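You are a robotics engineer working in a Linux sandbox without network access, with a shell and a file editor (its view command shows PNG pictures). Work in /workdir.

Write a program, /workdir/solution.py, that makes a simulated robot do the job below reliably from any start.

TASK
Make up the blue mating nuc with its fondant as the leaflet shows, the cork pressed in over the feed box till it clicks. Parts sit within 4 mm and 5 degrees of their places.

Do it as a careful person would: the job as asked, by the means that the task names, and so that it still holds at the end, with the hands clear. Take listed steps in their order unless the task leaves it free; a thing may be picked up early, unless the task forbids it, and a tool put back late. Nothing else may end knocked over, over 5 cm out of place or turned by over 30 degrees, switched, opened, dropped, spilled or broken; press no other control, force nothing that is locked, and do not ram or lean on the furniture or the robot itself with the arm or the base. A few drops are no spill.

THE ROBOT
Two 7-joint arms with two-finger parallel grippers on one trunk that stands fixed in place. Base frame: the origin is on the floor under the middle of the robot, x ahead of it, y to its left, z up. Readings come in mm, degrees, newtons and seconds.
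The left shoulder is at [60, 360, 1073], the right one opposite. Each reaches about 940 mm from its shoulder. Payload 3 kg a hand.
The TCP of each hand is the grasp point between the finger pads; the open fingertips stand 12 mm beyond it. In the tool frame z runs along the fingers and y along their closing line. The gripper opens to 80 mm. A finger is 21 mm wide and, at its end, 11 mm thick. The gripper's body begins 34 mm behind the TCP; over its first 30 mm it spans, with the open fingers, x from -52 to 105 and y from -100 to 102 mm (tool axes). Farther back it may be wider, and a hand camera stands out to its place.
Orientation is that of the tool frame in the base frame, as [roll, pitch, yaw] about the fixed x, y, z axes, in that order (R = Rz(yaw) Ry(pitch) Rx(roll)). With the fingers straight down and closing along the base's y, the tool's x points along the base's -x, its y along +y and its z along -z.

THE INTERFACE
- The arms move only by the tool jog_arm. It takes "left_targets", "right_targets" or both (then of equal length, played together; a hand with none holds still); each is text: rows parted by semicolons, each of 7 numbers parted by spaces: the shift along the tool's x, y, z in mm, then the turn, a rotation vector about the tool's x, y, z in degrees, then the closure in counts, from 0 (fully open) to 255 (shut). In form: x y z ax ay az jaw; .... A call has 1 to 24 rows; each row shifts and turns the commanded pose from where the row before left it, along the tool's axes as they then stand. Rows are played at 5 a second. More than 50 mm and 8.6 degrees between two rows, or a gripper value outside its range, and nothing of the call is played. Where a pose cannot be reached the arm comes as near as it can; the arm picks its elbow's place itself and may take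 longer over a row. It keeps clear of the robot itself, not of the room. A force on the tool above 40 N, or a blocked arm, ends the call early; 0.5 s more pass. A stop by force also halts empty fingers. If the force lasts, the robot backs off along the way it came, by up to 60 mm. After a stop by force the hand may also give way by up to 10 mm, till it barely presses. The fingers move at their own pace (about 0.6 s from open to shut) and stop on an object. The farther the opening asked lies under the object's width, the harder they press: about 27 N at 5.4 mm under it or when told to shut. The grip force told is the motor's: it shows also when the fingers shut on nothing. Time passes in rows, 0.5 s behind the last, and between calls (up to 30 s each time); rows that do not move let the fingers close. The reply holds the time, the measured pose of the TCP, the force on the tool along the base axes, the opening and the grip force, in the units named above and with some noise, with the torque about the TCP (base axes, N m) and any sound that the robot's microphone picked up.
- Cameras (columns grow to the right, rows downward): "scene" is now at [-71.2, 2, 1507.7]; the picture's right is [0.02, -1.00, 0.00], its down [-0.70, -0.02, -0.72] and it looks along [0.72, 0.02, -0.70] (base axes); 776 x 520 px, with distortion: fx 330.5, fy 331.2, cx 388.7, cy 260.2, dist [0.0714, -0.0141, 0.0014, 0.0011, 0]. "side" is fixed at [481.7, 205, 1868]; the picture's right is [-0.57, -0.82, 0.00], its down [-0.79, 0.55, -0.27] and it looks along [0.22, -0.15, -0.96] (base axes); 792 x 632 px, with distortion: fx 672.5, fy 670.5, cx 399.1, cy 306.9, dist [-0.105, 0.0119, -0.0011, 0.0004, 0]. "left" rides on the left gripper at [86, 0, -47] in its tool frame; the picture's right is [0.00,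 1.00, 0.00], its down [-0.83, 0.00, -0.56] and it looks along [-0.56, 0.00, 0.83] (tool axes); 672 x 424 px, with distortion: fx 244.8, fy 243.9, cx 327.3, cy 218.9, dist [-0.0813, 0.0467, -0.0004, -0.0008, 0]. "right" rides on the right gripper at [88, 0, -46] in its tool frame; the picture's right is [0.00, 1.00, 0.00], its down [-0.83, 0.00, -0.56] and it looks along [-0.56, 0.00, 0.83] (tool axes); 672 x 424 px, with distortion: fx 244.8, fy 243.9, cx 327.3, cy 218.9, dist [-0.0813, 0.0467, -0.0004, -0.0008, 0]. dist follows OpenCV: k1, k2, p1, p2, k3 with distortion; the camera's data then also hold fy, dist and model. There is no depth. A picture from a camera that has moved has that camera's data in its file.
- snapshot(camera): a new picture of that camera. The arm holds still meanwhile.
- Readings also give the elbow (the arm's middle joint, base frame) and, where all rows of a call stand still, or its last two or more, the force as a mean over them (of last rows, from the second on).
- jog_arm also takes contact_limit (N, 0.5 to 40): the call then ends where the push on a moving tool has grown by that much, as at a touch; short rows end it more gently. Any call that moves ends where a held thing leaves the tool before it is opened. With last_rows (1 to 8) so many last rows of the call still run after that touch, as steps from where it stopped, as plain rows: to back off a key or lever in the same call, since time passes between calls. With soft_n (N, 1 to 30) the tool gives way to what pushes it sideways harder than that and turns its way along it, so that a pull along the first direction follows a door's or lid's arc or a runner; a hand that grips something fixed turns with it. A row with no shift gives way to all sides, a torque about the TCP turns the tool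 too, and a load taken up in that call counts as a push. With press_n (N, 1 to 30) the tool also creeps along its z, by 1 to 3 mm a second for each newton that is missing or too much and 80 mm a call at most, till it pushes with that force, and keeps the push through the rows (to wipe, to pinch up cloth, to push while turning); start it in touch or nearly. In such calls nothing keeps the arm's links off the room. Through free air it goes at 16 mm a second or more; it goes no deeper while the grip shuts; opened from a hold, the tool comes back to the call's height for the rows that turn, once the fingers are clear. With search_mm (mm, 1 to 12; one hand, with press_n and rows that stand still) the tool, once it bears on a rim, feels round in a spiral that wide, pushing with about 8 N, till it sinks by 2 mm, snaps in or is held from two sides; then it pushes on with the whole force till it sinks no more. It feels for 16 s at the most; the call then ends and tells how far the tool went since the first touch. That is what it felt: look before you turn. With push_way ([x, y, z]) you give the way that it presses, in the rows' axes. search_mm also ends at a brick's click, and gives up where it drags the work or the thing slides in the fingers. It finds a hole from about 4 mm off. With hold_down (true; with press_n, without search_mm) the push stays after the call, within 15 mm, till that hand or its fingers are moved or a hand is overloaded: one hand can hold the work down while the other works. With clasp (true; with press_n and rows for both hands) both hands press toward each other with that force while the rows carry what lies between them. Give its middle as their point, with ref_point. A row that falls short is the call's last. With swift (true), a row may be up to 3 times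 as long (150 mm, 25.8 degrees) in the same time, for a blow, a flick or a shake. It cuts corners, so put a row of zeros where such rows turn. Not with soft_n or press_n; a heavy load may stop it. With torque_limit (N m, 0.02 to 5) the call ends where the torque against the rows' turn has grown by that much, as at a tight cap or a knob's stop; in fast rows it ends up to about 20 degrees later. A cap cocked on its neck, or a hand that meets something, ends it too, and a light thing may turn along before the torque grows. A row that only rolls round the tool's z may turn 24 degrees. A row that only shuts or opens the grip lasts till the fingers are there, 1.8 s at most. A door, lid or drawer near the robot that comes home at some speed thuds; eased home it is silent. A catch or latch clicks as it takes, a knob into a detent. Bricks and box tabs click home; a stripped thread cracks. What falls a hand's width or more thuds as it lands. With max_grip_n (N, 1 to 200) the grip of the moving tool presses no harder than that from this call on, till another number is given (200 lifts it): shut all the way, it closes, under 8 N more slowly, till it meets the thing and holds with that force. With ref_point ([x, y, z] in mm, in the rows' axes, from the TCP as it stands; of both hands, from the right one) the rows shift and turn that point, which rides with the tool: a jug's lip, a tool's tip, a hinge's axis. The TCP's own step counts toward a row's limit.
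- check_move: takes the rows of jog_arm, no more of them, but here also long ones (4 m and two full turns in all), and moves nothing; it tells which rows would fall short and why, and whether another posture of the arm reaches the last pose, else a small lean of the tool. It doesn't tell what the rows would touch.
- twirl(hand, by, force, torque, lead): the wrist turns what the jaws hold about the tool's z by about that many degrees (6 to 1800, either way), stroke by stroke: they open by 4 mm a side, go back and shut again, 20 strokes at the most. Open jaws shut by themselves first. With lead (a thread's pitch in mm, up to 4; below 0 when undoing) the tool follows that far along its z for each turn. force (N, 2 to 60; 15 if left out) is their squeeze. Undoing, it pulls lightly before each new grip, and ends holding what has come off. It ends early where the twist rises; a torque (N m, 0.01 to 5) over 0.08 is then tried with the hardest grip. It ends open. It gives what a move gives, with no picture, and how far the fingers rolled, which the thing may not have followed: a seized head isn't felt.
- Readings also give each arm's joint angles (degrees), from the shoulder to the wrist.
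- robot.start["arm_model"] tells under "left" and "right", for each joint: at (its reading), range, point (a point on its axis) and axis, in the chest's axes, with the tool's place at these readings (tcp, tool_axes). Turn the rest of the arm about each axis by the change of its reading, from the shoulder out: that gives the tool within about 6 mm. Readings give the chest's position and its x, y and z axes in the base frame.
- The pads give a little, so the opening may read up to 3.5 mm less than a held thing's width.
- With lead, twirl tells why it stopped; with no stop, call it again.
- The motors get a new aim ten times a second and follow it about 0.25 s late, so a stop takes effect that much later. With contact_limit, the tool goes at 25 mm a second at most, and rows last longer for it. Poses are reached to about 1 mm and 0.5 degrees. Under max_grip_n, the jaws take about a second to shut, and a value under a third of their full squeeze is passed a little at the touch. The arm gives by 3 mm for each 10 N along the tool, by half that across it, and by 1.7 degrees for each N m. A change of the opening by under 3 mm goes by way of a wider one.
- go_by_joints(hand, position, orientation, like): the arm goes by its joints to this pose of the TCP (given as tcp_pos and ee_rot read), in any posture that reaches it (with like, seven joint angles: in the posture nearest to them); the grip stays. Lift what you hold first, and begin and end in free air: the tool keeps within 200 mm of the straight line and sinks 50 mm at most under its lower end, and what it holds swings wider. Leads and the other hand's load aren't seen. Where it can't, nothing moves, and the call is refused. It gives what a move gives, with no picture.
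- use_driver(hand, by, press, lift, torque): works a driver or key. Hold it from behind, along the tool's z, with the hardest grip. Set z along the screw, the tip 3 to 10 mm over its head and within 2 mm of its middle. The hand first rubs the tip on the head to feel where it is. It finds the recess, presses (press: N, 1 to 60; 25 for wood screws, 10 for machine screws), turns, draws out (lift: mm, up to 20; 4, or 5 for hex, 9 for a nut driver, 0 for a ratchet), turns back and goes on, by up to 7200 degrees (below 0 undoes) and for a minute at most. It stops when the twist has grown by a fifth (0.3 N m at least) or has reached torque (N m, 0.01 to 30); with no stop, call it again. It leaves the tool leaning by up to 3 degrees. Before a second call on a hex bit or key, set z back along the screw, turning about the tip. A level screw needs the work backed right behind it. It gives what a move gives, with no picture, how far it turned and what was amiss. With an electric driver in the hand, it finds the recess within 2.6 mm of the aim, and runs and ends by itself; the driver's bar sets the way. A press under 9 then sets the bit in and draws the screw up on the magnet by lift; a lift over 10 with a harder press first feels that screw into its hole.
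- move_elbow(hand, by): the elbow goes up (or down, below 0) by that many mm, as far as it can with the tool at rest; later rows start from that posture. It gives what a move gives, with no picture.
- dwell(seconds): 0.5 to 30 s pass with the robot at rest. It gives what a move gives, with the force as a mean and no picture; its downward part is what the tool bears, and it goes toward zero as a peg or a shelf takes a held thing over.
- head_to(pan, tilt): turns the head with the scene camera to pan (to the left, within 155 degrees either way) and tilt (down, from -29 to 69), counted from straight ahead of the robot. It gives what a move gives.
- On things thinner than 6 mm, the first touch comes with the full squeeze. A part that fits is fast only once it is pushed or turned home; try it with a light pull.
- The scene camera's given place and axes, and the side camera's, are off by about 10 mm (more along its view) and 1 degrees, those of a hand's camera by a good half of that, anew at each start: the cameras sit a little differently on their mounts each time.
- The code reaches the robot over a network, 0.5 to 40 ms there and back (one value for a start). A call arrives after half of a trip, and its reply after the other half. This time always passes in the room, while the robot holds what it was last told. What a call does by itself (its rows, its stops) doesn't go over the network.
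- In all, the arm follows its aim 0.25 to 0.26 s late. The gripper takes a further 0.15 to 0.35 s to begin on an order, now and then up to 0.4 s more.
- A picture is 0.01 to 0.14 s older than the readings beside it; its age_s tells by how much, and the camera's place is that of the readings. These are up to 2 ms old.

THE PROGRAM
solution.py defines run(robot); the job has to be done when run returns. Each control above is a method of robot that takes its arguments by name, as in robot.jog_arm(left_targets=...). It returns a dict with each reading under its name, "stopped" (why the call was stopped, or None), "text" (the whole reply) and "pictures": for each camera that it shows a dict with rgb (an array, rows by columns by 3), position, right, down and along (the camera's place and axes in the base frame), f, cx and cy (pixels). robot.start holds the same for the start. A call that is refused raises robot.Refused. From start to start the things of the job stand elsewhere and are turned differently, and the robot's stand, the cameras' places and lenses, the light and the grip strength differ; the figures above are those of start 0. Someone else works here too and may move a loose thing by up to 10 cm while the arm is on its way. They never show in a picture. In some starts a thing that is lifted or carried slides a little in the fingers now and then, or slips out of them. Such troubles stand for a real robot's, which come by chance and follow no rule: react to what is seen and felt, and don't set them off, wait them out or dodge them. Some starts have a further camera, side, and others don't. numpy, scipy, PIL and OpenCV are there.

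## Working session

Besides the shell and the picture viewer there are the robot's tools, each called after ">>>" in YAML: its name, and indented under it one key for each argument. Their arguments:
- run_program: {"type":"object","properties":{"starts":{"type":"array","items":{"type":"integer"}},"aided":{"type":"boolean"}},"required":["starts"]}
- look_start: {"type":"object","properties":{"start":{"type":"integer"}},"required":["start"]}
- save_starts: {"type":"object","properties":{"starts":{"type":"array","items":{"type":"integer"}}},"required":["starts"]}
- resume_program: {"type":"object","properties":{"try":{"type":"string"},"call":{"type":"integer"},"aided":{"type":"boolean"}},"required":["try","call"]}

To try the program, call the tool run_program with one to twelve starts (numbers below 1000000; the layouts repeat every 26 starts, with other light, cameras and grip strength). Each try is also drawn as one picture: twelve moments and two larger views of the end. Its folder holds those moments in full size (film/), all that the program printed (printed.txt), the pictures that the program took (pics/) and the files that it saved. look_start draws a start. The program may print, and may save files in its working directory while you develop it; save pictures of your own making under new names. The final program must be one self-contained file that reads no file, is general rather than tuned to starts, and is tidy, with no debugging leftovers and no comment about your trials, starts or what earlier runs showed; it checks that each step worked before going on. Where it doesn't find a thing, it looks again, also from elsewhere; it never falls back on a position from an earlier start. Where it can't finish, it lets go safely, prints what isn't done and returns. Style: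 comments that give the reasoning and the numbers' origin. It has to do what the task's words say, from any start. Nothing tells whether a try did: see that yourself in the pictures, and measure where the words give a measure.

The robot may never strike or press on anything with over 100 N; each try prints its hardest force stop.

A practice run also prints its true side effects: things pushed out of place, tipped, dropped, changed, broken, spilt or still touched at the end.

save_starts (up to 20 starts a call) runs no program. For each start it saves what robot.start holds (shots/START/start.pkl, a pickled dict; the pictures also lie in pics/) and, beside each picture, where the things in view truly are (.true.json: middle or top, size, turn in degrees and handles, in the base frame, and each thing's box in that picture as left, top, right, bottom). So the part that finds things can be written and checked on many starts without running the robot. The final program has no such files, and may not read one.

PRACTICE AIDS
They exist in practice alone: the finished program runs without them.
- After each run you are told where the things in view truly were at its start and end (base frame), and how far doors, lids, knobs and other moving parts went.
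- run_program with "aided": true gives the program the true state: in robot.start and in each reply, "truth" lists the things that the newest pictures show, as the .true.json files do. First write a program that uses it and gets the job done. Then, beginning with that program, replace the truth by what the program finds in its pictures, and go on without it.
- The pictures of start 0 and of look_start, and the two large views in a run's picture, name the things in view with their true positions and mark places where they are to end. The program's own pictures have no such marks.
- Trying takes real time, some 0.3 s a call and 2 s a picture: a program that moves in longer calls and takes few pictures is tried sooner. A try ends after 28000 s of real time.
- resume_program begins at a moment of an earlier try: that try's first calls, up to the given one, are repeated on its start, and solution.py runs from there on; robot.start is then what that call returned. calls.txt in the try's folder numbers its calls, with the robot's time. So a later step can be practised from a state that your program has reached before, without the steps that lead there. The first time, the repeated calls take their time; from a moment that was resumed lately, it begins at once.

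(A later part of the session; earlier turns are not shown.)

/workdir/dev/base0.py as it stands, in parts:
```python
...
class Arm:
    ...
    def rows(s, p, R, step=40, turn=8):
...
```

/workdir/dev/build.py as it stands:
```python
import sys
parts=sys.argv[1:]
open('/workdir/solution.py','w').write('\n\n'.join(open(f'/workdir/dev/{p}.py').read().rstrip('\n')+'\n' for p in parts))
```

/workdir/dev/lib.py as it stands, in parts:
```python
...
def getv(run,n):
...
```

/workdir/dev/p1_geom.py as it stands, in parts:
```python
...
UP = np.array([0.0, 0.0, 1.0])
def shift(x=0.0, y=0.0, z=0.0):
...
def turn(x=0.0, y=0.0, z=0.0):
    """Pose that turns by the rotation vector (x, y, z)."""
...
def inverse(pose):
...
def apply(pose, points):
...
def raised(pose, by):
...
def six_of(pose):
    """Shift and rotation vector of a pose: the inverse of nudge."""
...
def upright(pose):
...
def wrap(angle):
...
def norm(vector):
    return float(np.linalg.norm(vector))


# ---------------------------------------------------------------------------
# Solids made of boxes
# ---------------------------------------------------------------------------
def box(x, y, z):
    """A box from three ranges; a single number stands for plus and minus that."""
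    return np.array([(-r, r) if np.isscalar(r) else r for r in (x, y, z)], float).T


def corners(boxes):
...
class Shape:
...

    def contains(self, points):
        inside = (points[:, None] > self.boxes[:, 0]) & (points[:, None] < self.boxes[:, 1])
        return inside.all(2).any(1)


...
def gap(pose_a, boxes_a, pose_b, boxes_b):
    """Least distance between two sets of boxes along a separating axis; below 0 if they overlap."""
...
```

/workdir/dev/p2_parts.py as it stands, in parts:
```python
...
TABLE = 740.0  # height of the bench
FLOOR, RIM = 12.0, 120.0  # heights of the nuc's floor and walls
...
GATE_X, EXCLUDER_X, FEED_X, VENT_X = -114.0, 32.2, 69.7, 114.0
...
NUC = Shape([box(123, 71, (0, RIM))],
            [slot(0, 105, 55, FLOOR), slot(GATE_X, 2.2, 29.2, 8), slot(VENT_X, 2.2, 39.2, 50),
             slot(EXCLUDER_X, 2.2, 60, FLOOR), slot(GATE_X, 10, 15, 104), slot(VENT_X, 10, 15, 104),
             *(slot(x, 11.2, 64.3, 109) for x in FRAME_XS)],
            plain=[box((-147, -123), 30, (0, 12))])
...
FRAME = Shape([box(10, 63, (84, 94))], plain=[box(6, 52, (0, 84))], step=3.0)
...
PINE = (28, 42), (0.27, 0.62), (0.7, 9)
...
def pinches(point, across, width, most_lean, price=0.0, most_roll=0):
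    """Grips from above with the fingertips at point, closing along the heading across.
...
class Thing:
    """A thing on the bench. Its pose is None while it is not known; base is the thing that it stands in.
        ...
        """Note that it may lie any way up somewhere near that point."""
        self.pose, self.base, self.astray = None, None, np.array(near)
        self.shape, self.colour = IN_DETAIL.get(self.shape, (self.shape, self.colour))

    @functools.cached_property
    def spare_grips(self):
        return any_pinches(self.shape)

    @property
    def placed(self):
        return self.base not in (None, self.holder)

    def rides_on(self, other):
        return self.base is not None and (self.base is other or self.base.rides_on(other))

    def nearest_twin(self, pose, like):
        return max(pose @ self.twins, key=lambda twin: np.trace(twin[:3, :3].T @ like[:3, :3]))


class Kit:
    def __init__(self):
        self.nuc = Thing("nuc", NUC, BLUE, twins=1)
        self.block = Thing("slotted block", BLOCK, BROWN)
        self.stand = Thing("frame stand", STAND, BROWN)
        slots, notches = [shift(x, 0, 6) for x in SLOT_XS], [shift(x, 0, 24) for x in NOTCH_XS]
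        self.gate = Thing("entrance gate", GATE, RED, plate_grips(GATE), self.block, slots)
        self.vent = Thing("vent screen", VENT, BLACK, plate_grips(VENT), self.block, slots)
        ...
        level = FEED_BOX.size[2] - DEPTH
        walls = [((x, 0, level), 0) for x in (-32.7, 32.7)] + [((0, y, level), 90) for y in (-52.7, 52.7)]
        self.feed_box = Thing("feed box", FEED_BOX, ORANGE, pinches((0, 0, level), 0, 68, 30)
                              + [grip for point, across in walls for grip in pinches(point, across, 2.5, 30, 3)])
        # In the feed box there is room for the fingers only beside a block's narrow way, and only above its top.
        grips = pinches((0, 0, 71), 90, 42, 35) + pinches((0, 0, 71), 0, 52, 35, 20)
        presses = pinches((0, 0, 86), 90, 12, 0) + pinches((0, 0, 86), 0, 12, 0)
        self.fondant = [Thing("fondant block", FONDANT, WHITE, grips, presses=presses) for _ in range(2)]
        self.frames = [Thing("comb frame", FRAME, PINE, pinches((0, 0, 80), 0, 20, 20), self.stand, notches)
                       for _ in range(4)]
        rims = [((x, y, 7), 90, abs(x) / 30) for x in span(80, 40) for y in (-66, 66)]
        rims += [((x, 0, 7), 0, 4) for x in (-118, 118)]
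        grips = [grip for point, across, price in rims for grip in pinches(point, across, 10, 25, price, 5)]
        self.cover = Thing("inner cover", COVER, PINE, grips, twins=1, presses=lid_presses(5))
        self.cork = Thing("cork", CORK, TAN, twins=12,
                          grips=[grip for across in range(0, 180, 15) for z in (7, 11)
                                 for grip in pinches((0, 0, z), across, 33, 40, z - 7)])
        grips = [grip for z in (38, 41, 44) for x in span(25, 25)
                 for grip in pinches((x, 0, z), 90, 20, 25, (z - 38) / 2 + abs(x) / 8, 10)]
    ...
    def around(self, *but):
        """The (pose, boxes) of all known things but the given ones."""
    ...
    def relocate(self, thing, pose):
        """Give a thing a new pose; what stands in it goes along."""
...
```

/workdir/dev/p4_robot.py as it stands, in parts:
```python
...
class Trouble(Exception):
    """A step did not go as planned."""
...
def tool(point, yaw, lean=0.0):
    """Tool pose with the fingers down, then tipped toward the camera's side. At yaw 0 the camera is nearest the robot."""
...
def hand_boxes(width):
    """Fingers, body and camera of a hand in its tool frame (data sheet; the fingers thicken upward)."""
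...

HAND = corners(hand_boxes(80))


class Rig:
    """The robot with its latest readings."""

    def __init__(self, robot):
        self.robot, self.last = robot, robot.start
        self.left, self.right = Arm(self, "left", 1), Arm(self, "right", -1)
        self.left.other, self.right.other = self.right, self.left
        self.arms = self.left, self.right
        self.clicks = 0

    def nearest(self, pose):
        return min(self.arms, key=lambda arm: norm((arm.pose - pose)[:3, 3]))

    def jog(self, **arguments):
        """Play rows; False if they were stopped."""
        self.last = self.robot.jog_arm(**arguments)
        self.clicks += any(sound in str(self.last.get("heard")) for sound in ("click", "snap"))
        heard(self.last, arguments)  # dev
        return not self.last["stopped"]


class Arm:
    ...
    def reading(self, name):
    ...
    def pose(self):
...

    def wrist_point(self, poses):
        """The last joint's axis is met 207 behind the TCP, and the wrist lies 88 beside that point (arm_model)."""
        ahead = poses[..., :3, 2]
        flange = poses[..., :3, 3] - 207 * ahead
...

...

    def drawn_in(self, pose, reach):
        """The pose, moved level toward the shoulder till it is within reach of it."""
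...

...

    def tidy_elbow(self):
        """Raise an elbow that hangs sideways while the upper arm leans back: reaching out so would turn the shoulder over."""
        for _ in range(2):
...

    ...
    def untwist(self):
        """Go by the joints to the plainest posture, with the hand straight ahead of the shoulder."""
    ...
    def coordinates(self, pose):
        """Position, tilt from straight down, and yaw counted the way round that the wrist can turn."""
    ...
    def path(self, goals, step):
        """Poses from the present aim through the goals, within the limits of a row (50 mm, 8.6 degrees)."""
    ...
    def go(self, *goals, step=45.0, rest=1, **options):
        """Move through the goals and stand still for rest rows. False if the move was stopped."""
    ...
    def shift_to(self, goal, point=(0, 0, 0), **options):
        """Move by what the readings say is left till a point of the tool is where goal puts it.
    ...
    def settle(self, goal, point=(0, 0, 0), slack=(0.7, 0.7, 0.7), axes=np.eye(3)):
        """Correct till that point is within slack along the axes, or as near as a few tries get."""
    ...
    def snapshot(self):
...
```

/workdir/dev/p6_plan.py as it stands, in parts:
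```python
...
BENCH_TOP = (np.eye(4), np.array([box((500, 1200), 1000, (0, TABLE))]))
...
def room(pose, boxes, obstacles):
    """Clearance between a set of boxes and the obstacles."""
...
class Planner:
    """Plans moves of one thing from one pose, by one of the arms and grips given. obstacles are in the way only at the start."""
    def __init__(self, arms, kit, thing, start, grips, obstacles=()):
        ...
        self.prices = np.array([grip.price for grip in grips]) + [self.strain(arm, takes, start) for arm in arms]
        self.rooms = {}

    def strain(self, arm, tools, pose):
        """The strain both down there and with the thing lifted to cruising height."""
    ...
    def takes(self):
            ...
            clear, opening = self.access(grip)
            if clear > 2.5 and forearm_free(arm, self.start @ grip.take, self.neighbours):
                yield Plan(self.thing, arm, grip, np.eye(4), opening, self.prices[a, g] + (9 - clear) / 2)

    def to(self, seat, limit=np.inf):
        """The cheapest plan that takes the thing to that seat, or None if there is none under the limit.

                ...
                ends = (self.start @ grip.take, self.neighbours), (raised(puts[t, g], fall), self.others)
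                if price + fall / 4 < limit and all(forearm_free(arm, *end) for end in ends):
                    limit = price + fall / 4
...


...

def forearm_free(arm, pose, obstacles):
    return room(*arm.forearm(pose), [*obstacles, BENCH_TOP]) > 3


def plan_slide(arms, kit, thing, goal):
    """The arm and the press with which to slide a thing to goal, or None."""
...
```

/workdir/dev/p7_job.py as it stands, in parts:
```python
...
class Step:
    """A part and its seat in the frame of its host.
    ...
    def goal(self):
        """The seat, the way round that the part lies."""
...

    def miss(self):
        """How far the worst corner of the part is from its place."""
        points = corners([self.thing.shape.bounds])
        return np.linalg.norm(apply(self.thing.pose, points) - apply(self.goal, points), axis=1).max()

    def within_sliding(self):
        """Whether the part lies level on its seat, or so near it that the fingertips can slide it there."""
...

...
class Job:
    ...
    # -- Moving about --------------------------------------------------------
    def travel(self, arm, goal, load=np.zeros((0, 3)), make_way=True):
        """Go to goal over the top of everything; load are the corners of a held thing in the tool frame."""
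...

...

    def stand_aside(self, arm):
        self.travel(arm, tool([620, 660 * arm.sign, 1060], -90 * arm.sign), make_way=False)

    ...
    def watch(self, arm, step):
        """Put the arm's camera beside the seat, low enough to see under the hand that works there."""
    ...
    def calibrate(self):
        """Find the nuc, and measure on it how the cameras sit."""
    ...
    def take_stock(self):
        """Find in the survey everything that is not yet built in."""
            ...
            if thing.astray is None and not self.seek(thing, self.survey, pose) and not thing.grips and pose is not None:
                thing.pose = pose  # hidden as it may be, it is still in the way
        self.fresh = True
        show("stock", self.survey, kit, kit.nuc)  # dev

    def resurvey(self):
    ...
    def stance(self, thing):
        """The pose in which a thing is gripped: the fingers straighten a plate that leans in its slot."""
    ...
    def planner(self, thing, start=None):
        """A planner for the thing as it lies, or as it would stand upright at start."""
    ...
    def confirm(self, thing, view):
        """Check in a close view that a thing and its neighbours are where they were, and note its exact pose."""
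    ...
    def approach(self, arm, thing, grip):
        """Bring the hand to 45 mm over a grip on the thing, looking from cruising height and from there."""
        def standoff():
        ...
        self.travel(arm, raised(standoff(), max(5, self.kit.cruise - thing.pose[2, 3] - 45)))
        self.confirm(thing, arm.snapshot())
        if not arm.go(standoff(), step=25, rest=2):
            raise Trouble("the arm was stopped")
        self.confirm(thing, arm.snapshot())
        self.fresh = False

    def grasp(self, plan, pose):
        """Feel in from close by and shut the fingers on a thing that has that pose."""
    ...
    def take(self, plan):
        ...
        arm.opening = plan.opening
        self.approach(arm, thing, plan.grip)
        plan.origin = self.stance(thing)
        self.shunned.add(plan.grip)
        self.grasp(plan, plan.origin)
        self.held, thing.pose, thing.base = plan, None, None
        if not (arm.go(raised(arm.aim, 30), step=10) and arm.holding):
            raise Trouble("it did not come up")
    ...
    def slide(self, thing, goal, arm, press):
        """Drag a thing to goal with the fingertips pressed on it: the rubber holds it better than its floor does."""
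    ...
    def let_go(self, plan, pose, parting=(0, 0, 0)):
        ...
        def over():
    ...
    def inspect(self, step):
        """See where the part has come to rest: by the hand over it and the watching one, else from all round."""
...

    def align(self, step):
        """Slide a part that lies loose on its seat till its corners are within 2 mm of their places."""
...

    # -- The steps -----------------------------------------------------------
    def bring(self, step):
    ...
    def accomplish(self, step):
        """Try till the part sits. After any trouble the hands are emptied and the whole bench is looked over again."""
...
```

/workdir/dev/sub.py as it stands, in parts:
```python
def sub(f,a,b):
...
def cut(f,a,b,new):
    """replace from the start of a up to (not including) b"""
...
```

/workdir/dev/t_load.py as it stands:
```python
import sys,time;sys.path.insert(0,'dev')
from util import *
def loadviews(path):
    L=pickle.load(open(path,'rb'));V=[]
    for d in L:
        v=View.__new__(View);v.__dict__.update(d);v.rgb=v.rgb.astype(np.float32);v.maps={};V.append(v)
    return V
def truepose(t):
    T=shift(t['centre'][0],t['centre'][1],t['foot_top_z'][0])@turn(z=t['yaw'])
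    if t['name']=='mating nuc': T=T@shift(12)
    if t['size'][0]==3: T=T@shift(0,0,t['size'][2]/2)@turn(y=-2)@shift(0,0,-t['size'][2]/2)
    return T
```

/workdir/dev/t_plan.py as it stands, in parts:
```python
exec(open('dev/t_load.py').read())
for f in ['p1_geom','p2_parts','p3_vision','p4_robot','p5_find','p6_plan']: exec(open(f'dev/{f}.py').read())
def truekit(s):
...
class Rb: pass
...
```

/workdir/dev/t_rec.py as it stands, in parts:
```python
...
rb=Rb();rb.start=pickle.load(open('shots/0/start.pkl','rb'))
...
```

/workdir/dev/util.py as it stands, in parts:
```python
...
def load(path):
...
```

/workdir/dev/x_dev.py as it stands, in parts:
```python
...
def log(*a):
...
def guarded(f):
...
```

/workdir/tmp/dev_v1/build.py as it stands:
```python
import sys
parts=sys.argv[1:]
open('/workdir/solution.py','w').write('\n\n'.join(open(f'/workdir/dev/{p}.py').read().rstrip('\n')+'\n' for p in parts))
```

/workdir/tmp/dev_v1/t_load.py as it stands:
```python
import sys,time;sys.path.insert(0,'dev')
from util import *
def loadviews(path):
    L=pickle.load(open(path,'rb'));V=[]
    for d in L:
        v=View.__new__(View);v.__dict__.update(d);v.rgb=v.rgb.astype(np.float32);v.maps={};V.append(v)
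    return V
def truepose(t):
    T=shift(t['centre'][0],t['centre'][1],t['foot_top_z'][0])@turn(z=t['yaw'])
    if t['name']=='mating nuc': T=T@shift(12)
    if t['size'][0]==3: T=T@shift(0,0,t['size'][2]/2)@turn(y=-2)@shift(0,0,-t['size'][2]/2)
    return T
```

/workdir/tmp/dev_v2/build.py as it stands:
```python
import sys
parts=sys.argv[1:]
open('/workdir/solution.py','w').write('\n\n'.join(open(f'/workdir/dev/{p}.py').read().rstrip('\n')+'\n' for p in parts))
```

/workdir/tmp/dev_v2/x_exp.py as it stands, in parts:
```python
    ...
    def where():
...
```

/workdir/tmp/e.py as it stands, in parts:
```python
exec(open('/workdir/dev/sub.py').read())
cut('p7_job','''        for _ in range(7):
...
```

```bash
cd /workdir; export OMP_NUM_THREADS=1; cat > tmp/d6.py <<'EOF'
exec(open('dev/t_rec.py').read().split("for k,(run")[0])
import glob
np.set_printoptions(suppress=True,precision=2,linewidth=200)
M=rb.start['arm_model']
def fk(side,q):
    m=M[side]; T=np.eye(4); out=[]
    for at,p,a,v in zip(m['at'],m['point'],m['axis'],q):
        out.append((apply(T,p)+[0,0,1073],T[:3,:3]@a)); T=T@shift(*p)@turn(*np.array(a)*(v-at))@shift(*-np.array(p))
    P=np.eye(4); P[:3,3]=apply(T,m['tcp'])+[0,0,1073]; P[:3,:3]=T[:3,:3]@np.array(m['tool_axes']).T
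    return out,P
print(M['right']['range'])
g=Rig(rb); rows=[]
for f in glob.glob('runs/02[5-9]_*/log.txt')+glob.glob('runs/03*_*/log.txt'):
    for l in open(f):
        if l.startswith('  at '):
            side=l.split()[1]; c,q=[[float(x) for x in s.split()] for s in re.findall(r'\[(.*?)\]',l)]
            o,P=fk(side,q); arm=getattr(g,side)
            if norm(P[:3,3]-c[:3])>20: continue
            w=arm.wrist_point(P); away=w-arm.shoulder; d=norm(away)
            bend=np.degrees(np.arccos(min(1,(393**2+d*d-327**2)/(2*393*d))))
            f5=o[4][1]*np.sign(o[4][1]@away)
            b=np.cross(f5,P[:3,2]); 
            rows.append([arm.sign,P[2,3],norm(w-o[5][0]),np.degrees(np.arcsin(away[2]/d))-bend-12,np.degrees(np.arcsin(f5[2])),wrap(np.degrees(np.arctan2(f5[1],f5[0])-np.arctan2(away[1],away[0]))),b@o[5][1]/norm(b),*q,np.degrees(np.arccos(f5@P[:3,2])),norm(c[3:5])])
R=np.array(rows); print(len(R)); np.save('tmp/R.npy',R)
for name,m in (('all',R[:,1]>0),('low',R[:,1]<1000)):
    r=R[m]; pc=[0,1,10,50,90,99,100]
    print(name,len(r),'\n wrist err',np.percentile(r[:,2],pc),'\n pitch real-model',np.percentile(r[:,4]-r[:,3],pc),'\n yaw off',np.percentile(r[:,5]*r[:,0],pc),'\n b.j6',np.percentile(r[:,6]*1,pc),'\n q6-angle',np.percentile(r[:,12]-r[:,14],pc))
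    for k in range(7): print(' q%d'%(k+1),np.percentile(r[:,7+k]*(r[:,0] if k%2==0 else 1),pc))
EOF
python3 tmp/d6.py
```

```text
[[-164.0, 164.0], [-99.0, 99.0], [-164.0, 164.0], [6.0, 174.0], [-164.0, 164.0], [-33.0, 179.0], [-209.0, 119.0]]
2371
all 2371 
 wrist err [  0.04   0.06   3.54  13.21  40.23  73.14 174.65] 
 pitch real-model [-0.07 -0.06  0.04  0.6   5.43 22.34 69.24] 
 yaw off [-68.99 -34.03  -6.13   2.24  11.26  26.3   52.34] 
 b.j6 [-1.  1.  1.  1.  1.  1.  1.] 
 q6-angle [-65.99  -0.    -0.    -0.     0.     0.01   0.08]
 q1 [-152.  -78.  -37.    3.   42.  131.  162.]
 q2 [-81.  -29.3  -6.   19.   47.   60.   76. ]
 q3 [-153.  -138.3  -47.    -3.    31.    72.6  126. ]
 q4 [ 25.   51.7  76.  104.  131.  149.3 158. ]
 q5 [-165.   -67.3  -33.    -1.    37.    76.   163. ]
 q6 [-33.  10.  21.  54.  67.  85. 123.]
 q7 [-210. -199. -159.   -6.  153.  177.  210.]
low 1381 
 wrist err [  0.04   0.05   2.87  14.33  40.88  78.56 170.43] 
 pitch real-model [-0.07 -0.06  0.    1.38  6.83 23.35 69.24] 
 yaw off [-68.99 -37.69  -7.55   2.5   14.88  27.2   52.34] 
 b.j6 [-1.  1.  1.  1.  1.  1.  1.] 
 q6-angle [-63.99  -0.    -0.    -0.     0.     0.01   0.08]
 q1 [-152.   -75.2  -43.    10.    46.   123.   162. ]
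 q2 [-81.  -30.8  10.   27.   51.   62.2  76. ]
 q3 [-147. -140.  -53.   -5.   30.   67.  122.]
 q4 [ 25.  47.  64. 102. 124. 153. 158.]
 q5 [-149.   -53.2  -33.     2.    41.    80.2  163. ]
 q6 [-32.    7.   23.   54.   72.   91.2 123. ]
 q7 [-210.  -202.  -143.    -8.   120.   184.2  210. ]
```

```bash
cd /workdir; export OMP_NUM_THREADS=1; for s in 161 155; do grep -n -B7 -A3 "forearm leant" runs/033_start$s/log.txt | cut -c1-220 | head -30; done; cat dev/t_rec.py
```

```text
226-  at right 447.1 [ 757. -459.  993.    0.    0.   -9.] [ 33.  48. -59.  82.  42.  73. -20.]
227-  fallen (array([ 749.8, -460.7,  749. ]), array([   0.9,    0.2, -100. ])) 0.97
228-  fits [0 0]
229-   [v28]
230- plan right [ 752.3 -452.7  755.     0.3   45.5   72.9] open 47.875552267539256 price 8.8
231-  at right 461.1 [ 752. -453.  913.    0.   45.   73.] [ 38.  64. -56.  75.   5.  72. -77.]
232-   [v29]
233:  HEARD 463.1 ['the right forearm leant on something, up to 26 N'] None
234-   [v30]
235:  HEARD 464.4 ['the right forearm leant on something, up to 38 N'] None
236-  STOP right row 4 (right hand): the arm was blocked [ 757.3 -455.9  795.2] goal [ 749.4 -451.   756.1] [0.4, -0.1, 0.5]
237-TROUBLE cork the fingers met something t 464.4
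238:  HEARD 468.0 ['the right forearm leant on something, up to 4 N'] None
239-  at left 468.0 [ 654.  280. 1112.   -0.   34. -180.] [   6.   -6.    1.  132.  -11.   21. -164.]
240-  at right 472.5 [ 654. -280. 1112.    0.   34.  180.] [  82.  -18.  -72.  129.  -45.   28. -140.]
241-  elbow [  78.  -14.  -69.  129.  -40.   26. -143.]
397-  fallen (array([ 913.5, -187.2,  750.3]), array([  -0.7,   -0.2, -100. ])) 0.94
398-  fits [0 0]
399-   [v35]
400- plan right [ 907.5 -188.1  758.7   -0.4  -29.8    9.2] open 47.875552267539256 price 13.8
401-  at right 652.4 [ 907. -188.  915.   -0.  -30.    9.] [ 40.  72. -55.  57.  65.  44. -21.]
402-   [v36]
403-   [v37]
404:  HEARD 657.1 ['the right forearm leant on something, up to 45 N'] None
405-  STOP right row 11 (right hand): the arm was blocked (forearm on someth [ 911.8 -183.3  774.6] goal [ 908.9 -188.   757.9] [-0.3, 0.3, 0.1]
406-TROUBLE cork the fingers met something t 657.1
407:  HEARD 660.7 ['the right forearm leant on something, up to 6 N'] None
408-  at left 660.7 [ 654.  280. 1112.   -0.   34. -180.] [   6.   -6.    2.  132.  -12.   21. -163.]
409-  at right 668.4 [ 654. -280. 1112.    0.   34.  180.] [  78.  -13.  -69.  129.  -38.   26. -144.]
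410-  elbow [  64.   -9.  -56.  130.  -29.   24. -151.]
exec(open('dev/t_fall.py').read().split("if __name__")[0])
exec(open('dev/p7_job.py').read())
class Rb: pass
rb=Rb();rb.start=pickle.load(open('shots/0/start.pkl','rb'))
KITS=pickle.load(open('tmp/fall_kits.pkl','rb'))
def d(p): return 'none' if not p else '%s%s p%.0f w%.0f o%.0f'%(p.arm.side[0].upper(),np.round(p.arm.coordinates(p.at@p.grip.take)[3:]).astype(int),p.price,p.grip.width,p.opening)
for k,(run,n,tr,at) in enumerate(cases()):
    if len(sys.argv)>1 and str(k) not in sys.argv[1:] or k in (9,16): continue
    V,kit,th=getv(run,n)
    for t,p in zip(kit.things,KITS[k]): t.pose=p
    job=Job(rb); job.kit=kit; job.survey=V[:2]
    th.lose(at); th.pose=pickle.load(open(f'tmp/fallpose{k}.pkl','rb'))
    # parts dropped earlier are ignored
    step={s.thing:s for s in job.steps()}[th]
    if th is kit.cork: step=Step(th,kit.nuc,shift(70,0,120),[5])
    t0=time.time(); ng=len(th.spare_grips); t1=time.time()
    pl=job.planner(th); p=pl.to(step.entry,60); t2=time.time()
    if p: p.at=th.pose
    first=next(pl.takes(),None)
    if first: first.at=th.pose
    out=f'{k} {th.name[:8]:8} tilt {tr["tilt"]:3} grips {ng} {t1-t0:.0f}s | direct {d(p)} {t2-t1:.0f}s | take {d(first)}'
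    if not p or p.price>14:
        t=time.time(); h=plan_handover(kit,pl,step.entry); 
        if h:
            g,pose=h; g.at=th.pose; tk=plan_taking_over(kit,g,pose,step.entry); tk.at=pose; a=d(g); g.at=pose
            out+=f' | hand {a} -> {d(g)} taker {d(tk)}'
        else: out+=' | NO HANDOVER'
        out+=f' {time.time()-t:.0f}s'
    print(re.sub(r' +',' ',out),flush=True)
```

```bash
cd /workdir; python3 - <<'EOF'
import glob,re
for run in ('024','025'):
  n=0;out=[]
  for f in sorted(glob.glob(f'runs/{run}_*/log.txt')):
    L=open(f).read().split('\n'); step=''
    for i,l in enumerate(L):
        if l.startswith('STEP'): step=l.split()[1]
        if l.startswith(' plan'):
            side=l.split()[1]
            for m in L[i+1:i+6]:
                if m.startswith('  at '+side):
                    c,q=[[float(x) for x in s.split()] for s in re.findall(r'\[(.*?)\]',m)]; n+=1
                    if abs(q[2])>35 and q[1]>15: out.append((f.split('/')[1][9:],step,side[0],[int(x) for x in c[3:]],[int(x) for x in q]))
                    break
  print(run,n,len(out))
  for o in out[:14]: print('  ',*o)
EOF
```

```text
024 173 17
   139 comb l [0, 0, -6] [32, 16, -39, 115, 13, 53, -20]
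   139 cork l [0, -30, -5] [100, 28, -61, 134, 27, 10, 18]
   144 comb l [0, 0, -6] [59, 18, -50, 115, 17, 55, -6]
   144 comb l [0, 0, -7] [56, 19, -52, 115, 18, 54, -12]
   144 comb l [0, 0, -7] [68, 22, -52, 112, 21, 56, -1]
   144 comb l [0, 0, -6] [65, 20, -52, 114, 20, 55, -4]
   145 queen l [0, -10, 8] [40, 52, -38, 64, 28, 64, 14]
   145 comb l [0, 0, -6] [32, 19, -45, 113, 16, 55, -27]
   145 comb l [0, 0, -6] [37, 16, -45, 116, 14, 54, -22]
   147 fondant r [0, 0, -10] [25, 45, -43, 77, 31, 70, -10]
   152 inner r [0, -5, -82] [45, 56, -40, 67, 30, 68, 89]
   152 cork r [0, 0, -50] [82, 41, -75, 120, 48, 58, 30]
   156 comb l [0, 0, 3] [49, 21, -42, 110, 17, 55, 2]
   156 comb l [0, 0, 3] [48, 20, -45, 112, 17, 55, -3]
025 174 12
   153 comb l [0, 0, 4] [54, 20, -46, 112, 17, 54, 3]
   153 comb l [0, 0, 4] [53, 20, -49, 113, 18, 55, -2]
   153 comb l [0, 0, 4] [60, 28, -47, 104, 23, 59, 8]
   153 inner r [0, 0, -88] [26, 48, -37, 80, 30, 62, 72]
   155 feed r [0, 0, -55] [41, 26, -51, 108, 24, 58, 35]
   163 fondant r [0, 0, 18] [47, 22, -40, 110, 17, 54, -19]
   163 fondant r [0, 0, -71] [60, 25, -61, 114, 27, 56, 56]
   163 comb l [0, 0, -2] [43, 19, -39, 111, 15, 55, -5]
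   163 comb l [0, 0, -2] [40, 19, -40, 111, 15, 55, -9]
   163 comb l [0, 0, -2] [33, 21, -43, 110, 17, 56, -19]
   163 comb l [0, 0, -2] [39, 20, -44, 111, 17, 55, -15]
   163 cork r [0, 0, 75] [41, 20, -47, 121, 21, 47, -94]
```

```bash
cd /workdir; export OMP_NUM_THREADS=1; python3 dev/t_plan.py $(seq 0 25) > tmp/plan_before.txt 2>&1 &
sleep 1; python3 - <<'EOF'
exec(open('/workdir/dev/sub.py').read())
sub('p1_geom','''    return float(np.linalg.norm(vector))
''','''    return float(np.linalg.norm(vector))


def unit(vectors):
    return vectors / (np.linalg.norm(vectors, axis=-1, keepdims=True) + 1e-9)


def square_to(axes, vectors):
    """The directions at right angles to the axes that are nearest to the vectors."""
    return unit(vectors - (vectors * axes).sum(-1, keepdims=True) * axes)
''')
cut('p4_robot','    def wrist_point(self, poses):','    def drawn_in(self','''    def wrist_point(self, poses, inward=None):
        """The last joint's axis is met 207 behind the TCP, and the wrist lies 88 inward of that point (arm_model)."""
        flange = poses[..., :3, 3] - 207 * poses[..., :3, 2]
        return flange + 88 * square_to(poses[..., :3, 2], self.shoulder - flange if inward is None else inward)

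    def forearm_way(self, wrists, elbow=UP):
        """The way up the forearm from the wrist, with the elbow bent out in that direction.

        The upper arm is 327 long and the forearm 393, whose axis passes 12 degrees outside the elbow (arm_model).
        """
        back = self.shoulder - wrists
        reach = np.linalg.norm(back, axis=-1, keepdims=True)
        bend = np.arccos(np.minimum(1, (393 ** 2 + reach ** 2 - 327 ** 2) / (2 * 393 * reach))) + np.radians(12)
        return unit(back) * np.cos(bend) + square_to(unit(back), elbow) * np.sin(bend)

    def forearm(self, pose, elbow=UP):
        """The forearm as (pose, boxes): x runs up it and y along the wrist's axle, which it holds from one side."""
        ahead, wrist = pose[:3, 2], self.wrist_point(pose)
        for _ in range(3):
            way = self.forearm_way(wrist, elbow)
            axle = unit(np.cross(ahead, way))
            if axle @ unit(np.cross(way, elbow)) < -0.6:
                axle = -axle  # the wrist bends backward rather than roll right round
            wrist = self.wrist_point(pose, np.cross(axle, ahead))
        frame = shift(*wrist)
        frame[:3, :3] = np.c_[way, axle, np.cross(way, axle)]
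        return frame, FOREARM

    def strain(self, poses):
        """0 for a pose within easy reach, a few points near the arm's limits, infinite beyond them.

        The straight arm spans 719 from shoulder to wrist, and the wrist bends backward by 33 degrees only.
        Only high over the bench is there room to hold the hand level.
        """
        ahead, wrists = poses[..., :3, 2], self.wrist_point(poses)
        stretch, roll = np.linalg.norm(wrists - self.shoulder, axis=-1), np.abs(self.wrist(poses)[1])
        way = self.forearm_way(wrists)
        backward, sideways = ((ahead * axis).sum(-1) for axis in (square_to(way, UP), unit(np.cross(way, UP))))
        beyond = (stretch > 712) | (roll > 155) | (backward > np.maximum(0.3, np.abs(sideways) / 1.2))
        beyond |= ahead[..., 2] > np.where(poses[..., 2, 3] > TABLE + 280, 0.3, -0.45)
        return np.where(beyond, np.inf, np.maximum(0, stretch - 680) / 6 + np.maximum(0, roll - 120) / 12)

''')
sub('p4_robot','''HAND = corners(hand_boxes(80))
''','''HAND = corners(hand_boxes(80))
# The forearm is 116 thick and rounded at the wrist, where its bracket stands out to 132 (from the head camera's pictures).
FOREARM = np.array([box((-58, 393), (-58, 58), 25), box((-25, 393), (-58, 58), 58), box((-45, 393), (-58, 58), 45),
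                    box((-50, 200), (58, 132), 25), box((-25, 200), (58, 132), 50)])
''')
EOF
cat dev/sub.py; sed -n '/def wrist(self/,/def drawn_in/p' dev/p4_robot.py | tail -8
cat > tmp/d7.py <<'EOF'
exec(open('tmp/d6.py').read().split("print(M['right']")[0])
g=Rig(rb); rows=[]
for f in glob.glob('runs/02[5-9]_*/log.txt')+glob.glob('runs/03*_*/log.txt'):
    for l in open(f):
        if l.startswith('  at '):
            side=l.split()[1]; c,q=[[float(x) for x in s.split()] for s in re.findall(r'\[(.*?)\]',l)]
            o,P=fk(side,q); arm=getattr(g,side)
            if norm(P[:3,3]-c[:3])>20: continue
            F,_=arm.forearm(P,o[3][0]-arm.shoulder); U,_=arm.forearm(P)
            rows.append([norm(F[:3,3]-o[5][0]),np.degrees(np.arccos(min(1,F[:3,1]@o[5][1]))),norm(U[:3,3]-o[5][0]),np.degrees(np.arccos(min(1,U[:3,1]@o[5][1]))),q[5],arm.strain(P)==np.inf])
R=np.array(rows); print(np.percentile(R[:,:4],[50,90,99,100],axis=0).T); print('beyond',R[:,5].sum(), np.sort(R[R[:,5]>0,4]))
for run,n in (('033_start161',29),('033_start155',36)):
    import lib
    V,kit,th=getv(run,n)
    l=[x for x in open(f'runs/{run}/log.txt').read().split('forearm leant')[0].split('\n') if x.startswith('  at right')][-1]
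    q=[float(x) for x in re.findall(r'\[(.*?)\]',l)[1].split()]; o,P=fk('right',q); arm=g.right
    for z in (913,850,800,775,757):
        Q=raised(P,z-P[2,3]); print(run,z,[round(room(*arm.forearm(Q,e),kit.around(th))) for e in (UP,o[3][0]-arm.shoulder)])
EOF
PYTHONPATH=dev python3 tmp/d7.py; wait
```

```text
def sub(f,a,b):
    f='/workdir/dev/'+f+'.py'
    s=open(f).read(); assert s.count(a)==1,(f,a,s.count(a)); open(f,'w').write(s.replace(a,b))
def cut(f,a,b,new):
    """replace from the start of a up to (not including) b"""
    f='/workdir/dev/'+f+'.py'
    s=open(f).read(); assert s.count(a)==1,(f,a,s.count(a)); i=s.index(a); j=s.index(b,i+1) if b else len(s); open(f,'w').write(s[:i]+new+s[j:])
        stretch, roll = np.linalg.norm(wrists - self.shoulder, axis=-1), np.abs(self.wrist(poses)[1])
        way = self.forearm_way(wrists)
        backward, sideways = ((ahead * axis).sum(-1) for axis in (square_to(way, UP), unit(np.cross(way, UP))))
        beyond = (stretch > 712) | (roll > 155) | (backward > np.maximum(0.3, np.abs(sideways) / 1.2))
        beyond |= ahead[..., 2] > np.where(poses[..., 2, 3] > TABLE + 280, 0.3, -0.45)
        return np.where(beyond, np.inf, np.maximum(0, stretch - 680) / 6 + np.maximum(0, roll - 120) / 12)

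    def drawn_in(self, pose, reach):Traceback (most recent call last):
  File "/workdir/tmp/d7.py", line 1, in <module>
    exec(open('tmp/d6.py').read().split("print(M['right']")[0])
    ~~~~^^^^^^^^^^^^^^^^^^^^^^^^^^^^^^^^^^^^^^^^^^^^^^^^^^^^^^^
  File "<string>", line 1, in <module>
  File "<string>", line 1, in <module>
  File "<string>", line 1, in <module>
  File "<string>", line 2, in <module>
  File "<string>", line 2, in <module>
  File "/workdir/dev/util.py", line 2, in <module>
    import numpy as np,cv2
ModuleNotFoundError: No module named 'cv2'
```

```bash
cd /workdir; export OMP_NUM_THREADS=1; sed -i '/import lib/d' tmp/d7.py; python3 dev/t_plan.py $(seq 0 25) > tmp/plan_after.txt 2>&1 & python3 tmp/d7.py; wait; python3 - <<'EOF'
import re
A=open('/workdir/tmp/plan_before.txt').read().strip().split('\n');B=open('/workdir/tmp/plan_after.txt').read().strip().split('\n')
for a,b in zip(A,B):
    f=lambda s: re.findall(r'[A-Z ]+!!!|\w+ [LR]-?\d+,-?\d+/\d+(?:\[.*?\])?',s)
    d=[(x,y) for x,y in zip(f(a),f(b)) if x!=y]
    if d: print(a.split()[0],d)
EOF
```

```text
[[  0.43   3.37  22.94 175.85]
 [  0.51   2.21  14.95 175.94]
 [  6.4   27.58  84.47 173.97]
 [  4.16  18.    57.34 162.73]]
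beyond 63.0 [-32. -27. -25. -24. -24. -23. -20.  13.  14.  14.  14.  14.  14.  17.  17.  17.  18.  18.  18.  18.  18.  18.  18.  18.  18.  18.  19.  19.  19.  19.  19.  19.  19.  19.  19.  19.  19.  20.  20.
  20.  21.  21.  21.  21.  21.  23.  25.  26.  29.  30.  35.  35.  38.  38.  52.  52.  53.  54.  54.  54.  66.  80. 105.]
033_start161 913 [110, 82]
033_start161 850 [68, 47]
033_start161 800 [33, 18]
033_start161 775 [20, -4]
033_start161 757 [3, -21]
033_start155 913 [103, 129]
033_start155 850 [41, 67]
033_start155 800 [18, 27]
033_start155 775 [17, 3]
033_start155 757 [13, -16]
```

```bash
cd /workdir; export OMP_NUM_THREADS=1; python3 - <<'EOF'
exec(open('/workdir/dev/sub.py').read())
cut('p4_robot','# The forearm is 116 thick','\n\nclass Rig','''# The forearm is 116 thick and rounded at the wrist, where its bracket stands out to 132 (from the head camera's pictures).
FOREARM = np.array([box((-back, length), (-58, side), half) for back, half in ((58, 22), (44, 44), (22, 58))
                    for length, side in ((393, 58), (200, 132))])
''')
sub('p6_plan','''def forearm_free(arm, pose, obstacles):
    return room(*arm.forearm(pose), [*obstacles, BENCH_TOP]) > 3
''','''def forearm_free(arm, pose, obstacles, elbow=UP):
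    """The margin is wide because the arm picks its elbow's place itself."""
    return room(*arm.forearm(pose, elbow), [*obstacles, BENCH_TOP]) > 18
''')
EOF
cat > tmp/cmp.py <<'EOF'
import re
A=open('/workdir/tmp/plan_before.txt').read().strip().split('\n');B=open('/workdir/tmp/plan_after.txt').read().strip().split('\n')
for a,b in zip(A,B):
    f=lambda s: re.findall(r'[A-Z ]+!!!|\w+ [LR]-?\d+,-?\d+/\d+(?:\[.*?\])?',s)
    d=[(x,y) for x,y in zip(f(a),f(b)) if x!=y]
    if d: print(a.split()[0],d)
print(len(A),len(B))
EOF
python3 dev/t_plan.py $(seq 0 25) > tmp/plan_after.txt 2>&1 & 
sed -i 's/arm.strain(P)==np.inf/arm.strain(P)==np.inf and abs(arm.wrist(P)[1])<=155 and norm(arm.wrist_point(P)-arm.shoulder)<=712/' tmp/d7.py; python3 tmp/d7.py | tail -11; wait; python3 tmp/cmp.py
```

```text
beyond 15.0 [-32. -27. -25. -24. -24. -23. -20.  14.  17.  23.  26.  29.  30.  35.  35.]
033_start161 913 [107, 82]
033_start161 850 [65, 47]
033_start161 800 [34, 12]
033_start161 775 [15, -11]
033_start161 757 [-1, -27]
033_start155 913 [98, 129]
033_start155 850 [35, 67]
033_start155 800 [18, 19]
033_start155 775 [17, -5]
033_start155 757 [13, -22]
0 [('vent R25,0/9', 'vent R20,0/10')]
2 [('vent R-30,0/12', 'vent R-25,0/13')]
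5 [('vent R-30,0/10', 'vent R-25,0/10')]
7 [('vent R-30,0/11', 'vent R-25,0/12')]
16 [('vent R25,0/10', 'vent R20,0/11')]
25 [('vent R-30,0/14', 'vent R-25,0/16')]
26 26
```

```bash
cd /workdir; export OMP_NUM_THREADS=1; cat > tmp/d8.py <<'EOF'
exec(open('dev/t_plan.py').read().split("if __name__")[0])
np.set_printoptions(suppress=True,precision=1)
ff=forearm_free
def forearm_free(arm,pose,obs,elbow=UP):
    r=room(*arm.forearm(pose),[*obs,BENCH_TOP])
    if 3<r<=18:
        print('  r',round(r),arm.side,arm.coordinates(pose),'wrist',arm.forearm(pose)[0][:3,3],[ (t.name,round(gap(*arm.forearm(pose),t.pose,t.shape.boxes))) for t in kit.known if gap(*arm.forearm(pose),t.pose,t.shape.boxes)<=18])
    return r>3
for s in (0,2,25):
    rb=Rb();rb.start=pickle.load(open(f'shots/{s}/start.pkl','rb'));g=Rig(rb);kit=truekit(s);N=kit.nuc.pose
    kit.gate.pose=N@shift(GATE_X,0,8); kit.excluder.pose=kit.block.pose@shift(-55,0,6)
    p=Planner(g.arms,kit,kit.vent,upright(kit.vent.pose),kit.vent.grips).to(N@shift(VENT_X,0,50),60); print(s,p.arm.coordinates(upright(kit.vent.pose)@p.grip.take),p.price)
EOF
python3 tmp/d8.py | cut -c1-200 | awk 'NR<=3 || /^[0-9]/' 
```

```text
  r 18 right [829.2 -24.  804.9   0.   25.  190. ] wrist [677.3 -86.7 958.4] [('nuc', 18)]
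  r 18 right [829.2 -24.  804.9   0.   25.  190. ] wrist [677.3 -86.7 958.4] [('nuc', 18)]
0 [829.2 -24.  804.9   0.   25.  190. ] 8.978478249011651
2 [ 886.3 -109.9  804.4    0.   -30.    28. ] 11.941443315761633
25 [863.9 -13.3 804.4  -0.  -30.   22. ] 13.848649409048207
```

```bash
cd /workdir; export OMP_NUM_THREADS=1; python3 - <<'EOF'
exec(open('/workdir/dev/sub.py').read())
# forearm margins
sub('p6_plan','''def forearm_free(arm, pose, obstacles, elbow=UP):
    """The margin is wide because the arm picks its elbow's place itself."""
    return room(*arm.forearm(pose, elbow), [*obstacles, BENCH_TOP]) > 18
''','''def forearm_free(arm, pose, obstacles, margin=12, elbow=UP):
    """The margin is wide because the arm picks its elbow's place itself."""
    return room(*arm.forearm(pose, elbow), [*obstacles, BENCH_TOP]) > margin
''')
sub('p6_plan','''        self.rooms = {}
''','''        self.rooms = {}
        self.margin = 12 if thing.astray is None else 22  # for the forearm, which reaches down to fallen parts at odd angles
''')
sub('p6_plan','forearm_free(arm, self.start @ grip.take, self.neighbours):','forearm_free(arm, self.start @ grip.take, self.neighbours, self.margin):')
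sub('p6_plan','all(forearm_free(arm, *end) for end in ends)','all(forearm_free(arm, *end, self.margin) for end in ends)')
cut('p4_robot','    def strain(self, poses):','    def drawn_in(self','''    def overbent(self, poses):
        """Whether the hand points farther above the forearm's line than the wrist's 33 degrees allow with the elbow up."""
        way = self.forearm_way(self.wrist_point(poses))
        above, beside = ((poses[..., :3, 2] * axis).sum(-1) for axis in (square_to(way, UP), unit(np.cross(way, UP))))
        return above > np.maximum(0.3, np.abs(beside) / 1.2)

    def strain(self, poses):
        """0 for a pose within easy reach, a few points near the arm's limits, infinite beyond them.

        The straight arm spans 719 from shoulder to wrist. Only high over the bench is there room to hold the hand level.
        """
        stretch = np.linalg.norm(self.wrist_point(poses) - self.shoulder, axis=-1)
        roll = np.abs(self.wrist(poses)[1])
        level = poses[..., 2, 2] > np.where(poses[..., 2, 3] > TABLE + 280, 0.3, -0.45)
        beyond = (stretch > 712) | (roll > 155) | level | self.overbent(poses)
        return np.where(beyond, np.inf, np.maximum(0, stretch - 680) / 6 + np.maximum(0, roll - 120) / 12)

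''')
cut('p4_robot','    def tidy_elbow(self):','    @property\n    def twisted','''    @property
    def elbow(self):
        """The direction from the shoulder to the elbow."""
        return unit(self.reading("elbow") - self.shoulder)

    def raise_elbow(self):
        self.rig.last = self.rig.robot.move_elbow(hand=self.side, by=400)
        self.aim = self.pose
        log("  elbow", np.round(self.reading("joint angles")))  # dev

    def tidy_elbow(self):
        """Raise an elbow that hangs sideways while the upper arm leans back: reaching out so would turn the shoulder over."""
        for _ in range(2):
            lean, twist = self.reading("joint angles")[1:3]
            if lean < 0 and abs(twist) > 30:
                self.raise_elbow()

''')
cut('p7_job','    def travel(self, arm, goal','    def stand_aside(self','''    def route(self, arm, goal, load):
        """The poses by which to go to goal over the top of everything; load are the corners of a held thing in the tool frame."""
        way = [arm.aim, goal]
        if norm((arm.coordinates(arm.aim) - arm.coordinates(goal))[3:]) > 30:
            # Far out there is no reach to spare for turning the hand, so it turns nearer in.
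            way[1:1] = [arm.drawn_in(end, 720) for end in way]
            # Leaning by over 52 degrees, it would sweep through poses that the wrist cannot take, so it turns while straight.
            if max(end[2, 2] for end in way) > -0.61:
                way[2:2] = [tool(end[:3, 3], arm.coordinates(end)[5]) for end in way[1:3]]
        # A load that is turned over on the way may hang lower there than at either end.
        hang = min((load @ pose[2, :3]).min(initial=0) for pose in arm.path(way, 45))
        return [raised(pose, max(0.0, self.kit.cruise - pose[2, 3] - min(hang, (HAND @ pose[2, :3]).min()))) for pose in way]

    def travel(self, arm, goal, load=np.zeros((0, 3)), make_way=True):
        """Go to goal by that route, with the other arm out of the way, and check that the hand got there."""
        outline = np.vstack([HAND, load])
        # The forearms lead back to their own shoulders, so the arms are clear while the hands keep their order along y.
        mine = arm.sign * goal[1, 3] - np.linalg.norm((outline @ goal[:3, :3].T)[:, :2], axis=1).max()
        if make_way and mine < (arm.sign * apply(arm.other.pose, HAND)[:, 1]).max() + 50:
            self.stand_aside(arm.other)
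        for _ in range(3):
            if norm((arm.aim - arm.pose)[:3, 3]) > 3:
                arm.aim = arm.pose  # each push leaves the two apart by what the arm gave
            if arm.twisted:
                arm.go(raised(self.route(arm, goal, load)[0], 70), rest=2)  # going by the joints, the hand may sink 50 mm
                arm.untwist()
            if not arm.go(*self.route(arm, goal, load), goal, rest=2):
                raise Trouble("the part slipped out" if len(load) and not arm.holding else "the arm was stopped")
            log("  at", arm.side, self.rig.last["time"], arm.coordinates(goal).round(), np.round(arm.reading("joint angles")))  # dev
            arm.tidy_elbow()
            off = six_of(inverse(goal) @ arm.pose)
            if norm(off[:3]) < 10 and norm(off[3:]) < 4:
                return
            log("  short", off, arm.reading("joint angles"))  # dev
            # The shoulder may have run into its stop, from which it is freed close in.
            aloft = self.route(arm, goal, load)[0]
            arm.go(aloft, arm.drawn_in(aloft, 480), rest=2)
            arm.tidy_elbow()
        raise Trouble("the arm does not get there")

''')
sub('p7_job','''        self.confirm(thing, arm.snapshot())
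        if not arm.go(standoff(), step=25, rest=2):''','''        self.confirm(thing, arm.snapshot())
        # The plan took the elbow to be up; hanging sideways, it brings the forearm down on what stands between.
        if not forearm_free(arm, self.stance(thing) @ grip.take, self.kit.around(thing), 20, arm.elbow):
            arm.raise_elbow()
            if not forearm_free(arm, self.stance(thing) @ grip.take, self.kit.around(thing), 8, arm.elbow):
                raise Trouble("there is no room for the forearm")
        if not arm.go(standoff(), step=25, rest=2):''')
sub('p7_job','''        self.approach(arm, thing, plan.grip)
        plan.origin = self.stance(thing)
        self.shunned.add(plan.grip)
''','''        self.shunned.add(plan.grip)
        self.approach(arm, thing, plan.grip)
        plan.origin = self.stance(thing)
''')
# frames
sub('p2_parts','''        self.frames = [Thing("comb frame", FRAME, PINE, pinches((0, 0, 80), 0, 20, 20), self.stand, notches)
                       for _ in range(4)]
''','''        grips = [grip for y in (0, -36, 36) for grip in pinches((0, y, 80), 0, 20, 20, abs(y) / 4)]
        self.frames = [Thing("comb frame", FRAME, PINE, grips, self.stand, notches) for _ in range(4)]
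''')
# nuc pose kept
sub('p1_geom','''    def contains(self, points):''','''    def apart(self, one, two):
        """How far its worst corner goes from one pose to the other."""
        points = corners([self.bounds])
        return np.linalg.norm(apply(one, points) - apply(two, points), axis=1).max()

    def contains(self, points):''')
cut('p7_job','    def miss(self):','    def within_sliding','''    def miss(self):
        return self.thing.shape.apart(self.thing.pose, self.goal)

''')
sub('p7_job','''                thing.pose = pose  # hidden as it may be, it is still in the way
''','''                thing.pose = pose  # hidden as it may be, it is still in the way
        if NUC.apart(kit.nuc.pose, last[kit.nuc]) < 5:
            kit.relocate(kit.nuc, last[kit.nuc])  # it has not moved, and close views placed it better
''')
cut('p7_job','    def align(self, step):','    # -- The steps','''    def draw_straight(self, step):
        """Pinch the cover's rim and draw it to its place, without lifting it. Gives the arm, or None if neither gets at it."""
        if not (plan := self.planner(step.thing).to(step.goal)):
            return None
        arm = plan.arm
        arm.opening = plan.opening
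        self.approach(arm, step.thing, plan.grip)
        self.grasp(plan, step.thing.pose)
        arm.shift_to(step.goal @ plan.grip.take, step=2, rest=2)
        arm.settle(step.goal @ plan.grip.take)
        self.kit.relocate(step.thing, step.goal)
        self.let_go(plan, step.thing.pose)
        return arm

    def push_straight(self, step):
        """Slide a fondant block to its place by its top, where alone there is room. Gives the arm, or None."""
        arm, press = plan_slide(self.rig.arms, self.kit, step.thing, step.goal) or (None, None)
        if arm:
            self.slide(step.thing, step.goal, arm, press)
        return arm

    def align(self, step):
        """Move a part that lies loose on its seat till its corners are within 2 mm of their places."""
        straighten = self.draw_straight if step.thing is self.kit.cover else self.push_straight
        for tries in range(4):
            if step.miss() < (2 if tries < 2 else 3) or not (arm := straighten(step)):
                break
            self.watch(arm.other, step)
            self.inspect(step)

''')
EOF
grep -h "_elbow" start0/*.txt 2>/dev/null | head -2; python3 - <<'EOF'
import pickle; s=pickle.load(open('/workdir/shots/0/start.pkl','rb')); print([k for k in s if 'elbow' in k], s['left_elbow'])
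EOF
for r in 021 024 025; do for f in runs/${r}_*/log.txt; do awk -v f=$f '/^STEP/{s=$2} s=="inner" && /^ (placed|slide)/{printf "%s ", $0} END{print ""}' $f | sed 's/  */ /g' | grep slide | cut -c1-330; done; done
```

```text
['left_elbow', 'right_elbow'] [-6.0, 355.4, 1391.3]
 placed [ 1.2 -1.7 -0.1 -0.2 -0. 0.1] 0.89 slide right [-1.2 1.8 -0.1] [609.5 27.5 877.1 -0. 0.2 -2.6] placed [ 0.3 0.1 0.1 -0.1 -0. 0.1] 0.93 
 placed [-2. 0.6 -0.1 0. 0. -0.2] 0.9 slide right [ 2. -0.6 0.2] [613.8 108.8 876.9 0. -0. -3.3] placed [-1.2 0.2 0.3 -0.1 -0.1 -0.2] 0.85 
 placed [-0.8 -0.6 -0.2 0.3 0. 0.2] 0.96 placed [ 0.2 -0.4 -0. 0.1 0.1 0.7] 0.94 slide left [-0.2 0.4 -0.7] [618.6 78.5 876.9 0.1 -0.1 0.7] placed [0.3 0.2 0. 0. 0. 0.6] 0.97 
 placed [-1.1 0.2 0.2 -0.2 -0. -0.5] 0.93 slide right [ 1.1 -0.2 0.5] [618.5 44.8 877.3 -0. 0.2 2.8] placed [-1.6 1.4 0.1 -0.1 -0. -0.6] 0.96 slide right [ 1.6 -1.3 0.6] [619.6 45.5 877.2 -0. 0.1 2.7] placed [-1.2 1.1 0.1 0.1 0. -0.5] 0.99 slide right [ 1.3 -1.1 0.5] [619.4 45.1 877. 0. -0.1 2.7] placed [-0.5 0.8 0.4 -0. -0.1 -0
 placed [-0.7 1. 0. 0. 0. 0.1] 0.91 placed [-1. 1.4 -0.1 0.1 0. 0.1] 0.91 slide right [ 1. -1.4 -0.1] [592.6 -85. 876.8 0. -0.1 1.4] placed [-1. 1.3 0.1 -0. -0. 0.2] 0.95 
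 placed [-1.7 -0.2 0. -0.1 0. -0.4] 0.92 slide right [1.7 0.2 0.4] [605.9 16.8 877.1 0. 0.1 -2.1] placed [-1. 0.8 0.3 -0. -0.1 -0.4] 0.98 slide right [ 1. -0.8 0.4] [606.8 16.1 877.3 -0.1 0. -2.1] placed [-1.1 0.8 0.3 -0.1 -0.1 -0.3] 0.96 slide right [ 1.1 -0.8 0.3] [606.8 16.2 877.3 -0.1 0. -2. ] placed [-0.8 0.4 0.3 -0.1 -0.2 
 placed [ 0.8 0. 0. -0. -0. 0. ] 0.96 placed [ 2.5 0.8 -0.1 -0.2 -0.1 0.1] 0.97 slide right [-2.5 -0.7 -0.1] [592.3 -73.8 877.1 -0.1 0.2 -0.6] placed [ 0.5 1.1 0.1 0.1 -0.1 0.1] 0.97 
 placed [-0.1 0.7 -0.1 -0.4 0.1 -0.5] 0.87 slide right [ 0.2 -0.7 0.5] [603.5 -42.3 877.2 0.1 0.4 -3. ] placed [ 1. -0.1 0.1 -0.1 -0.1 -0.5] 0.9 slide right [-1. 0.1 0.5] [602.5 -43.4 877.1 -0.1 0.1 -2.9] placed [ 0.5 0.2 0. -0.1 -0.1 -0.5] 0.87 placed [ 1.2 1. -0.5 -0.5 0.1 -0.5] 0.92 slide right [-1.2 -0.9 0.5] [603.7 -43.7 87
 placed [ 0.5 -0. 0.1 -0.2 0. 0.1] 0.99 placed [ 0.6 -0.6 -0.2 -0.3 0. 0.5] 0.94 slide right [-0.6 0.7 -0.5] [632.8 -84.2 877. 0. 0.3 -3.7] placed [ 0. -0.4 0.2 -0.1 -0.1 0.5] 0.98 
```

```bash
cd /workdir; export OMP_NUM_THREADS=1; cat > dev/x_exp2.py <<'EOF'
class Skewer(Job):
    """Experiment: the cover is put on askew, then straightened."""
    def build(self):
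        self.calibrate(); self.take_stock(); kit = self.kit
        rng = np.random.default_rng(int(kit.nuc.pose[0, 3] * 100))
        steps = list(self.steps())[-4:]
        steps[0].aside = shift(*rng.uniform(-5, 5, 2)) @ turn(z=rng.uniform(-2.5, 2.5))
        for k, step in enumerate(steps):
            log("STEP", step.thing.name, "t", self.rig.last["time"])
            if k == 2:
                wrong = Step(kit.cover, kit.nuc, shift(*rng.uniform(-4, 4, 2), RIM) @ turn(z=rng.uniform(-2, 2)), [0], 9)
                self.watch(self.draw_straight(wrong).other, step)
            self.accomplish(step)
        for arm in self.rig.arms: self.stand_aside(arm)

def run(robot):
    guarded(Skewer(robot).build)
EOF
python3 dev/build.py p1_geom p2_parts p3_vision p4_robot p5_find p5b_fallen p6_plan p7_job x_dev x_exp2; python3 dev/t_plan.py $(seq 0 25) > tmp/plan_after.txt 2>&1; python3 tmp/cmp.py
```

```text
26 26
```

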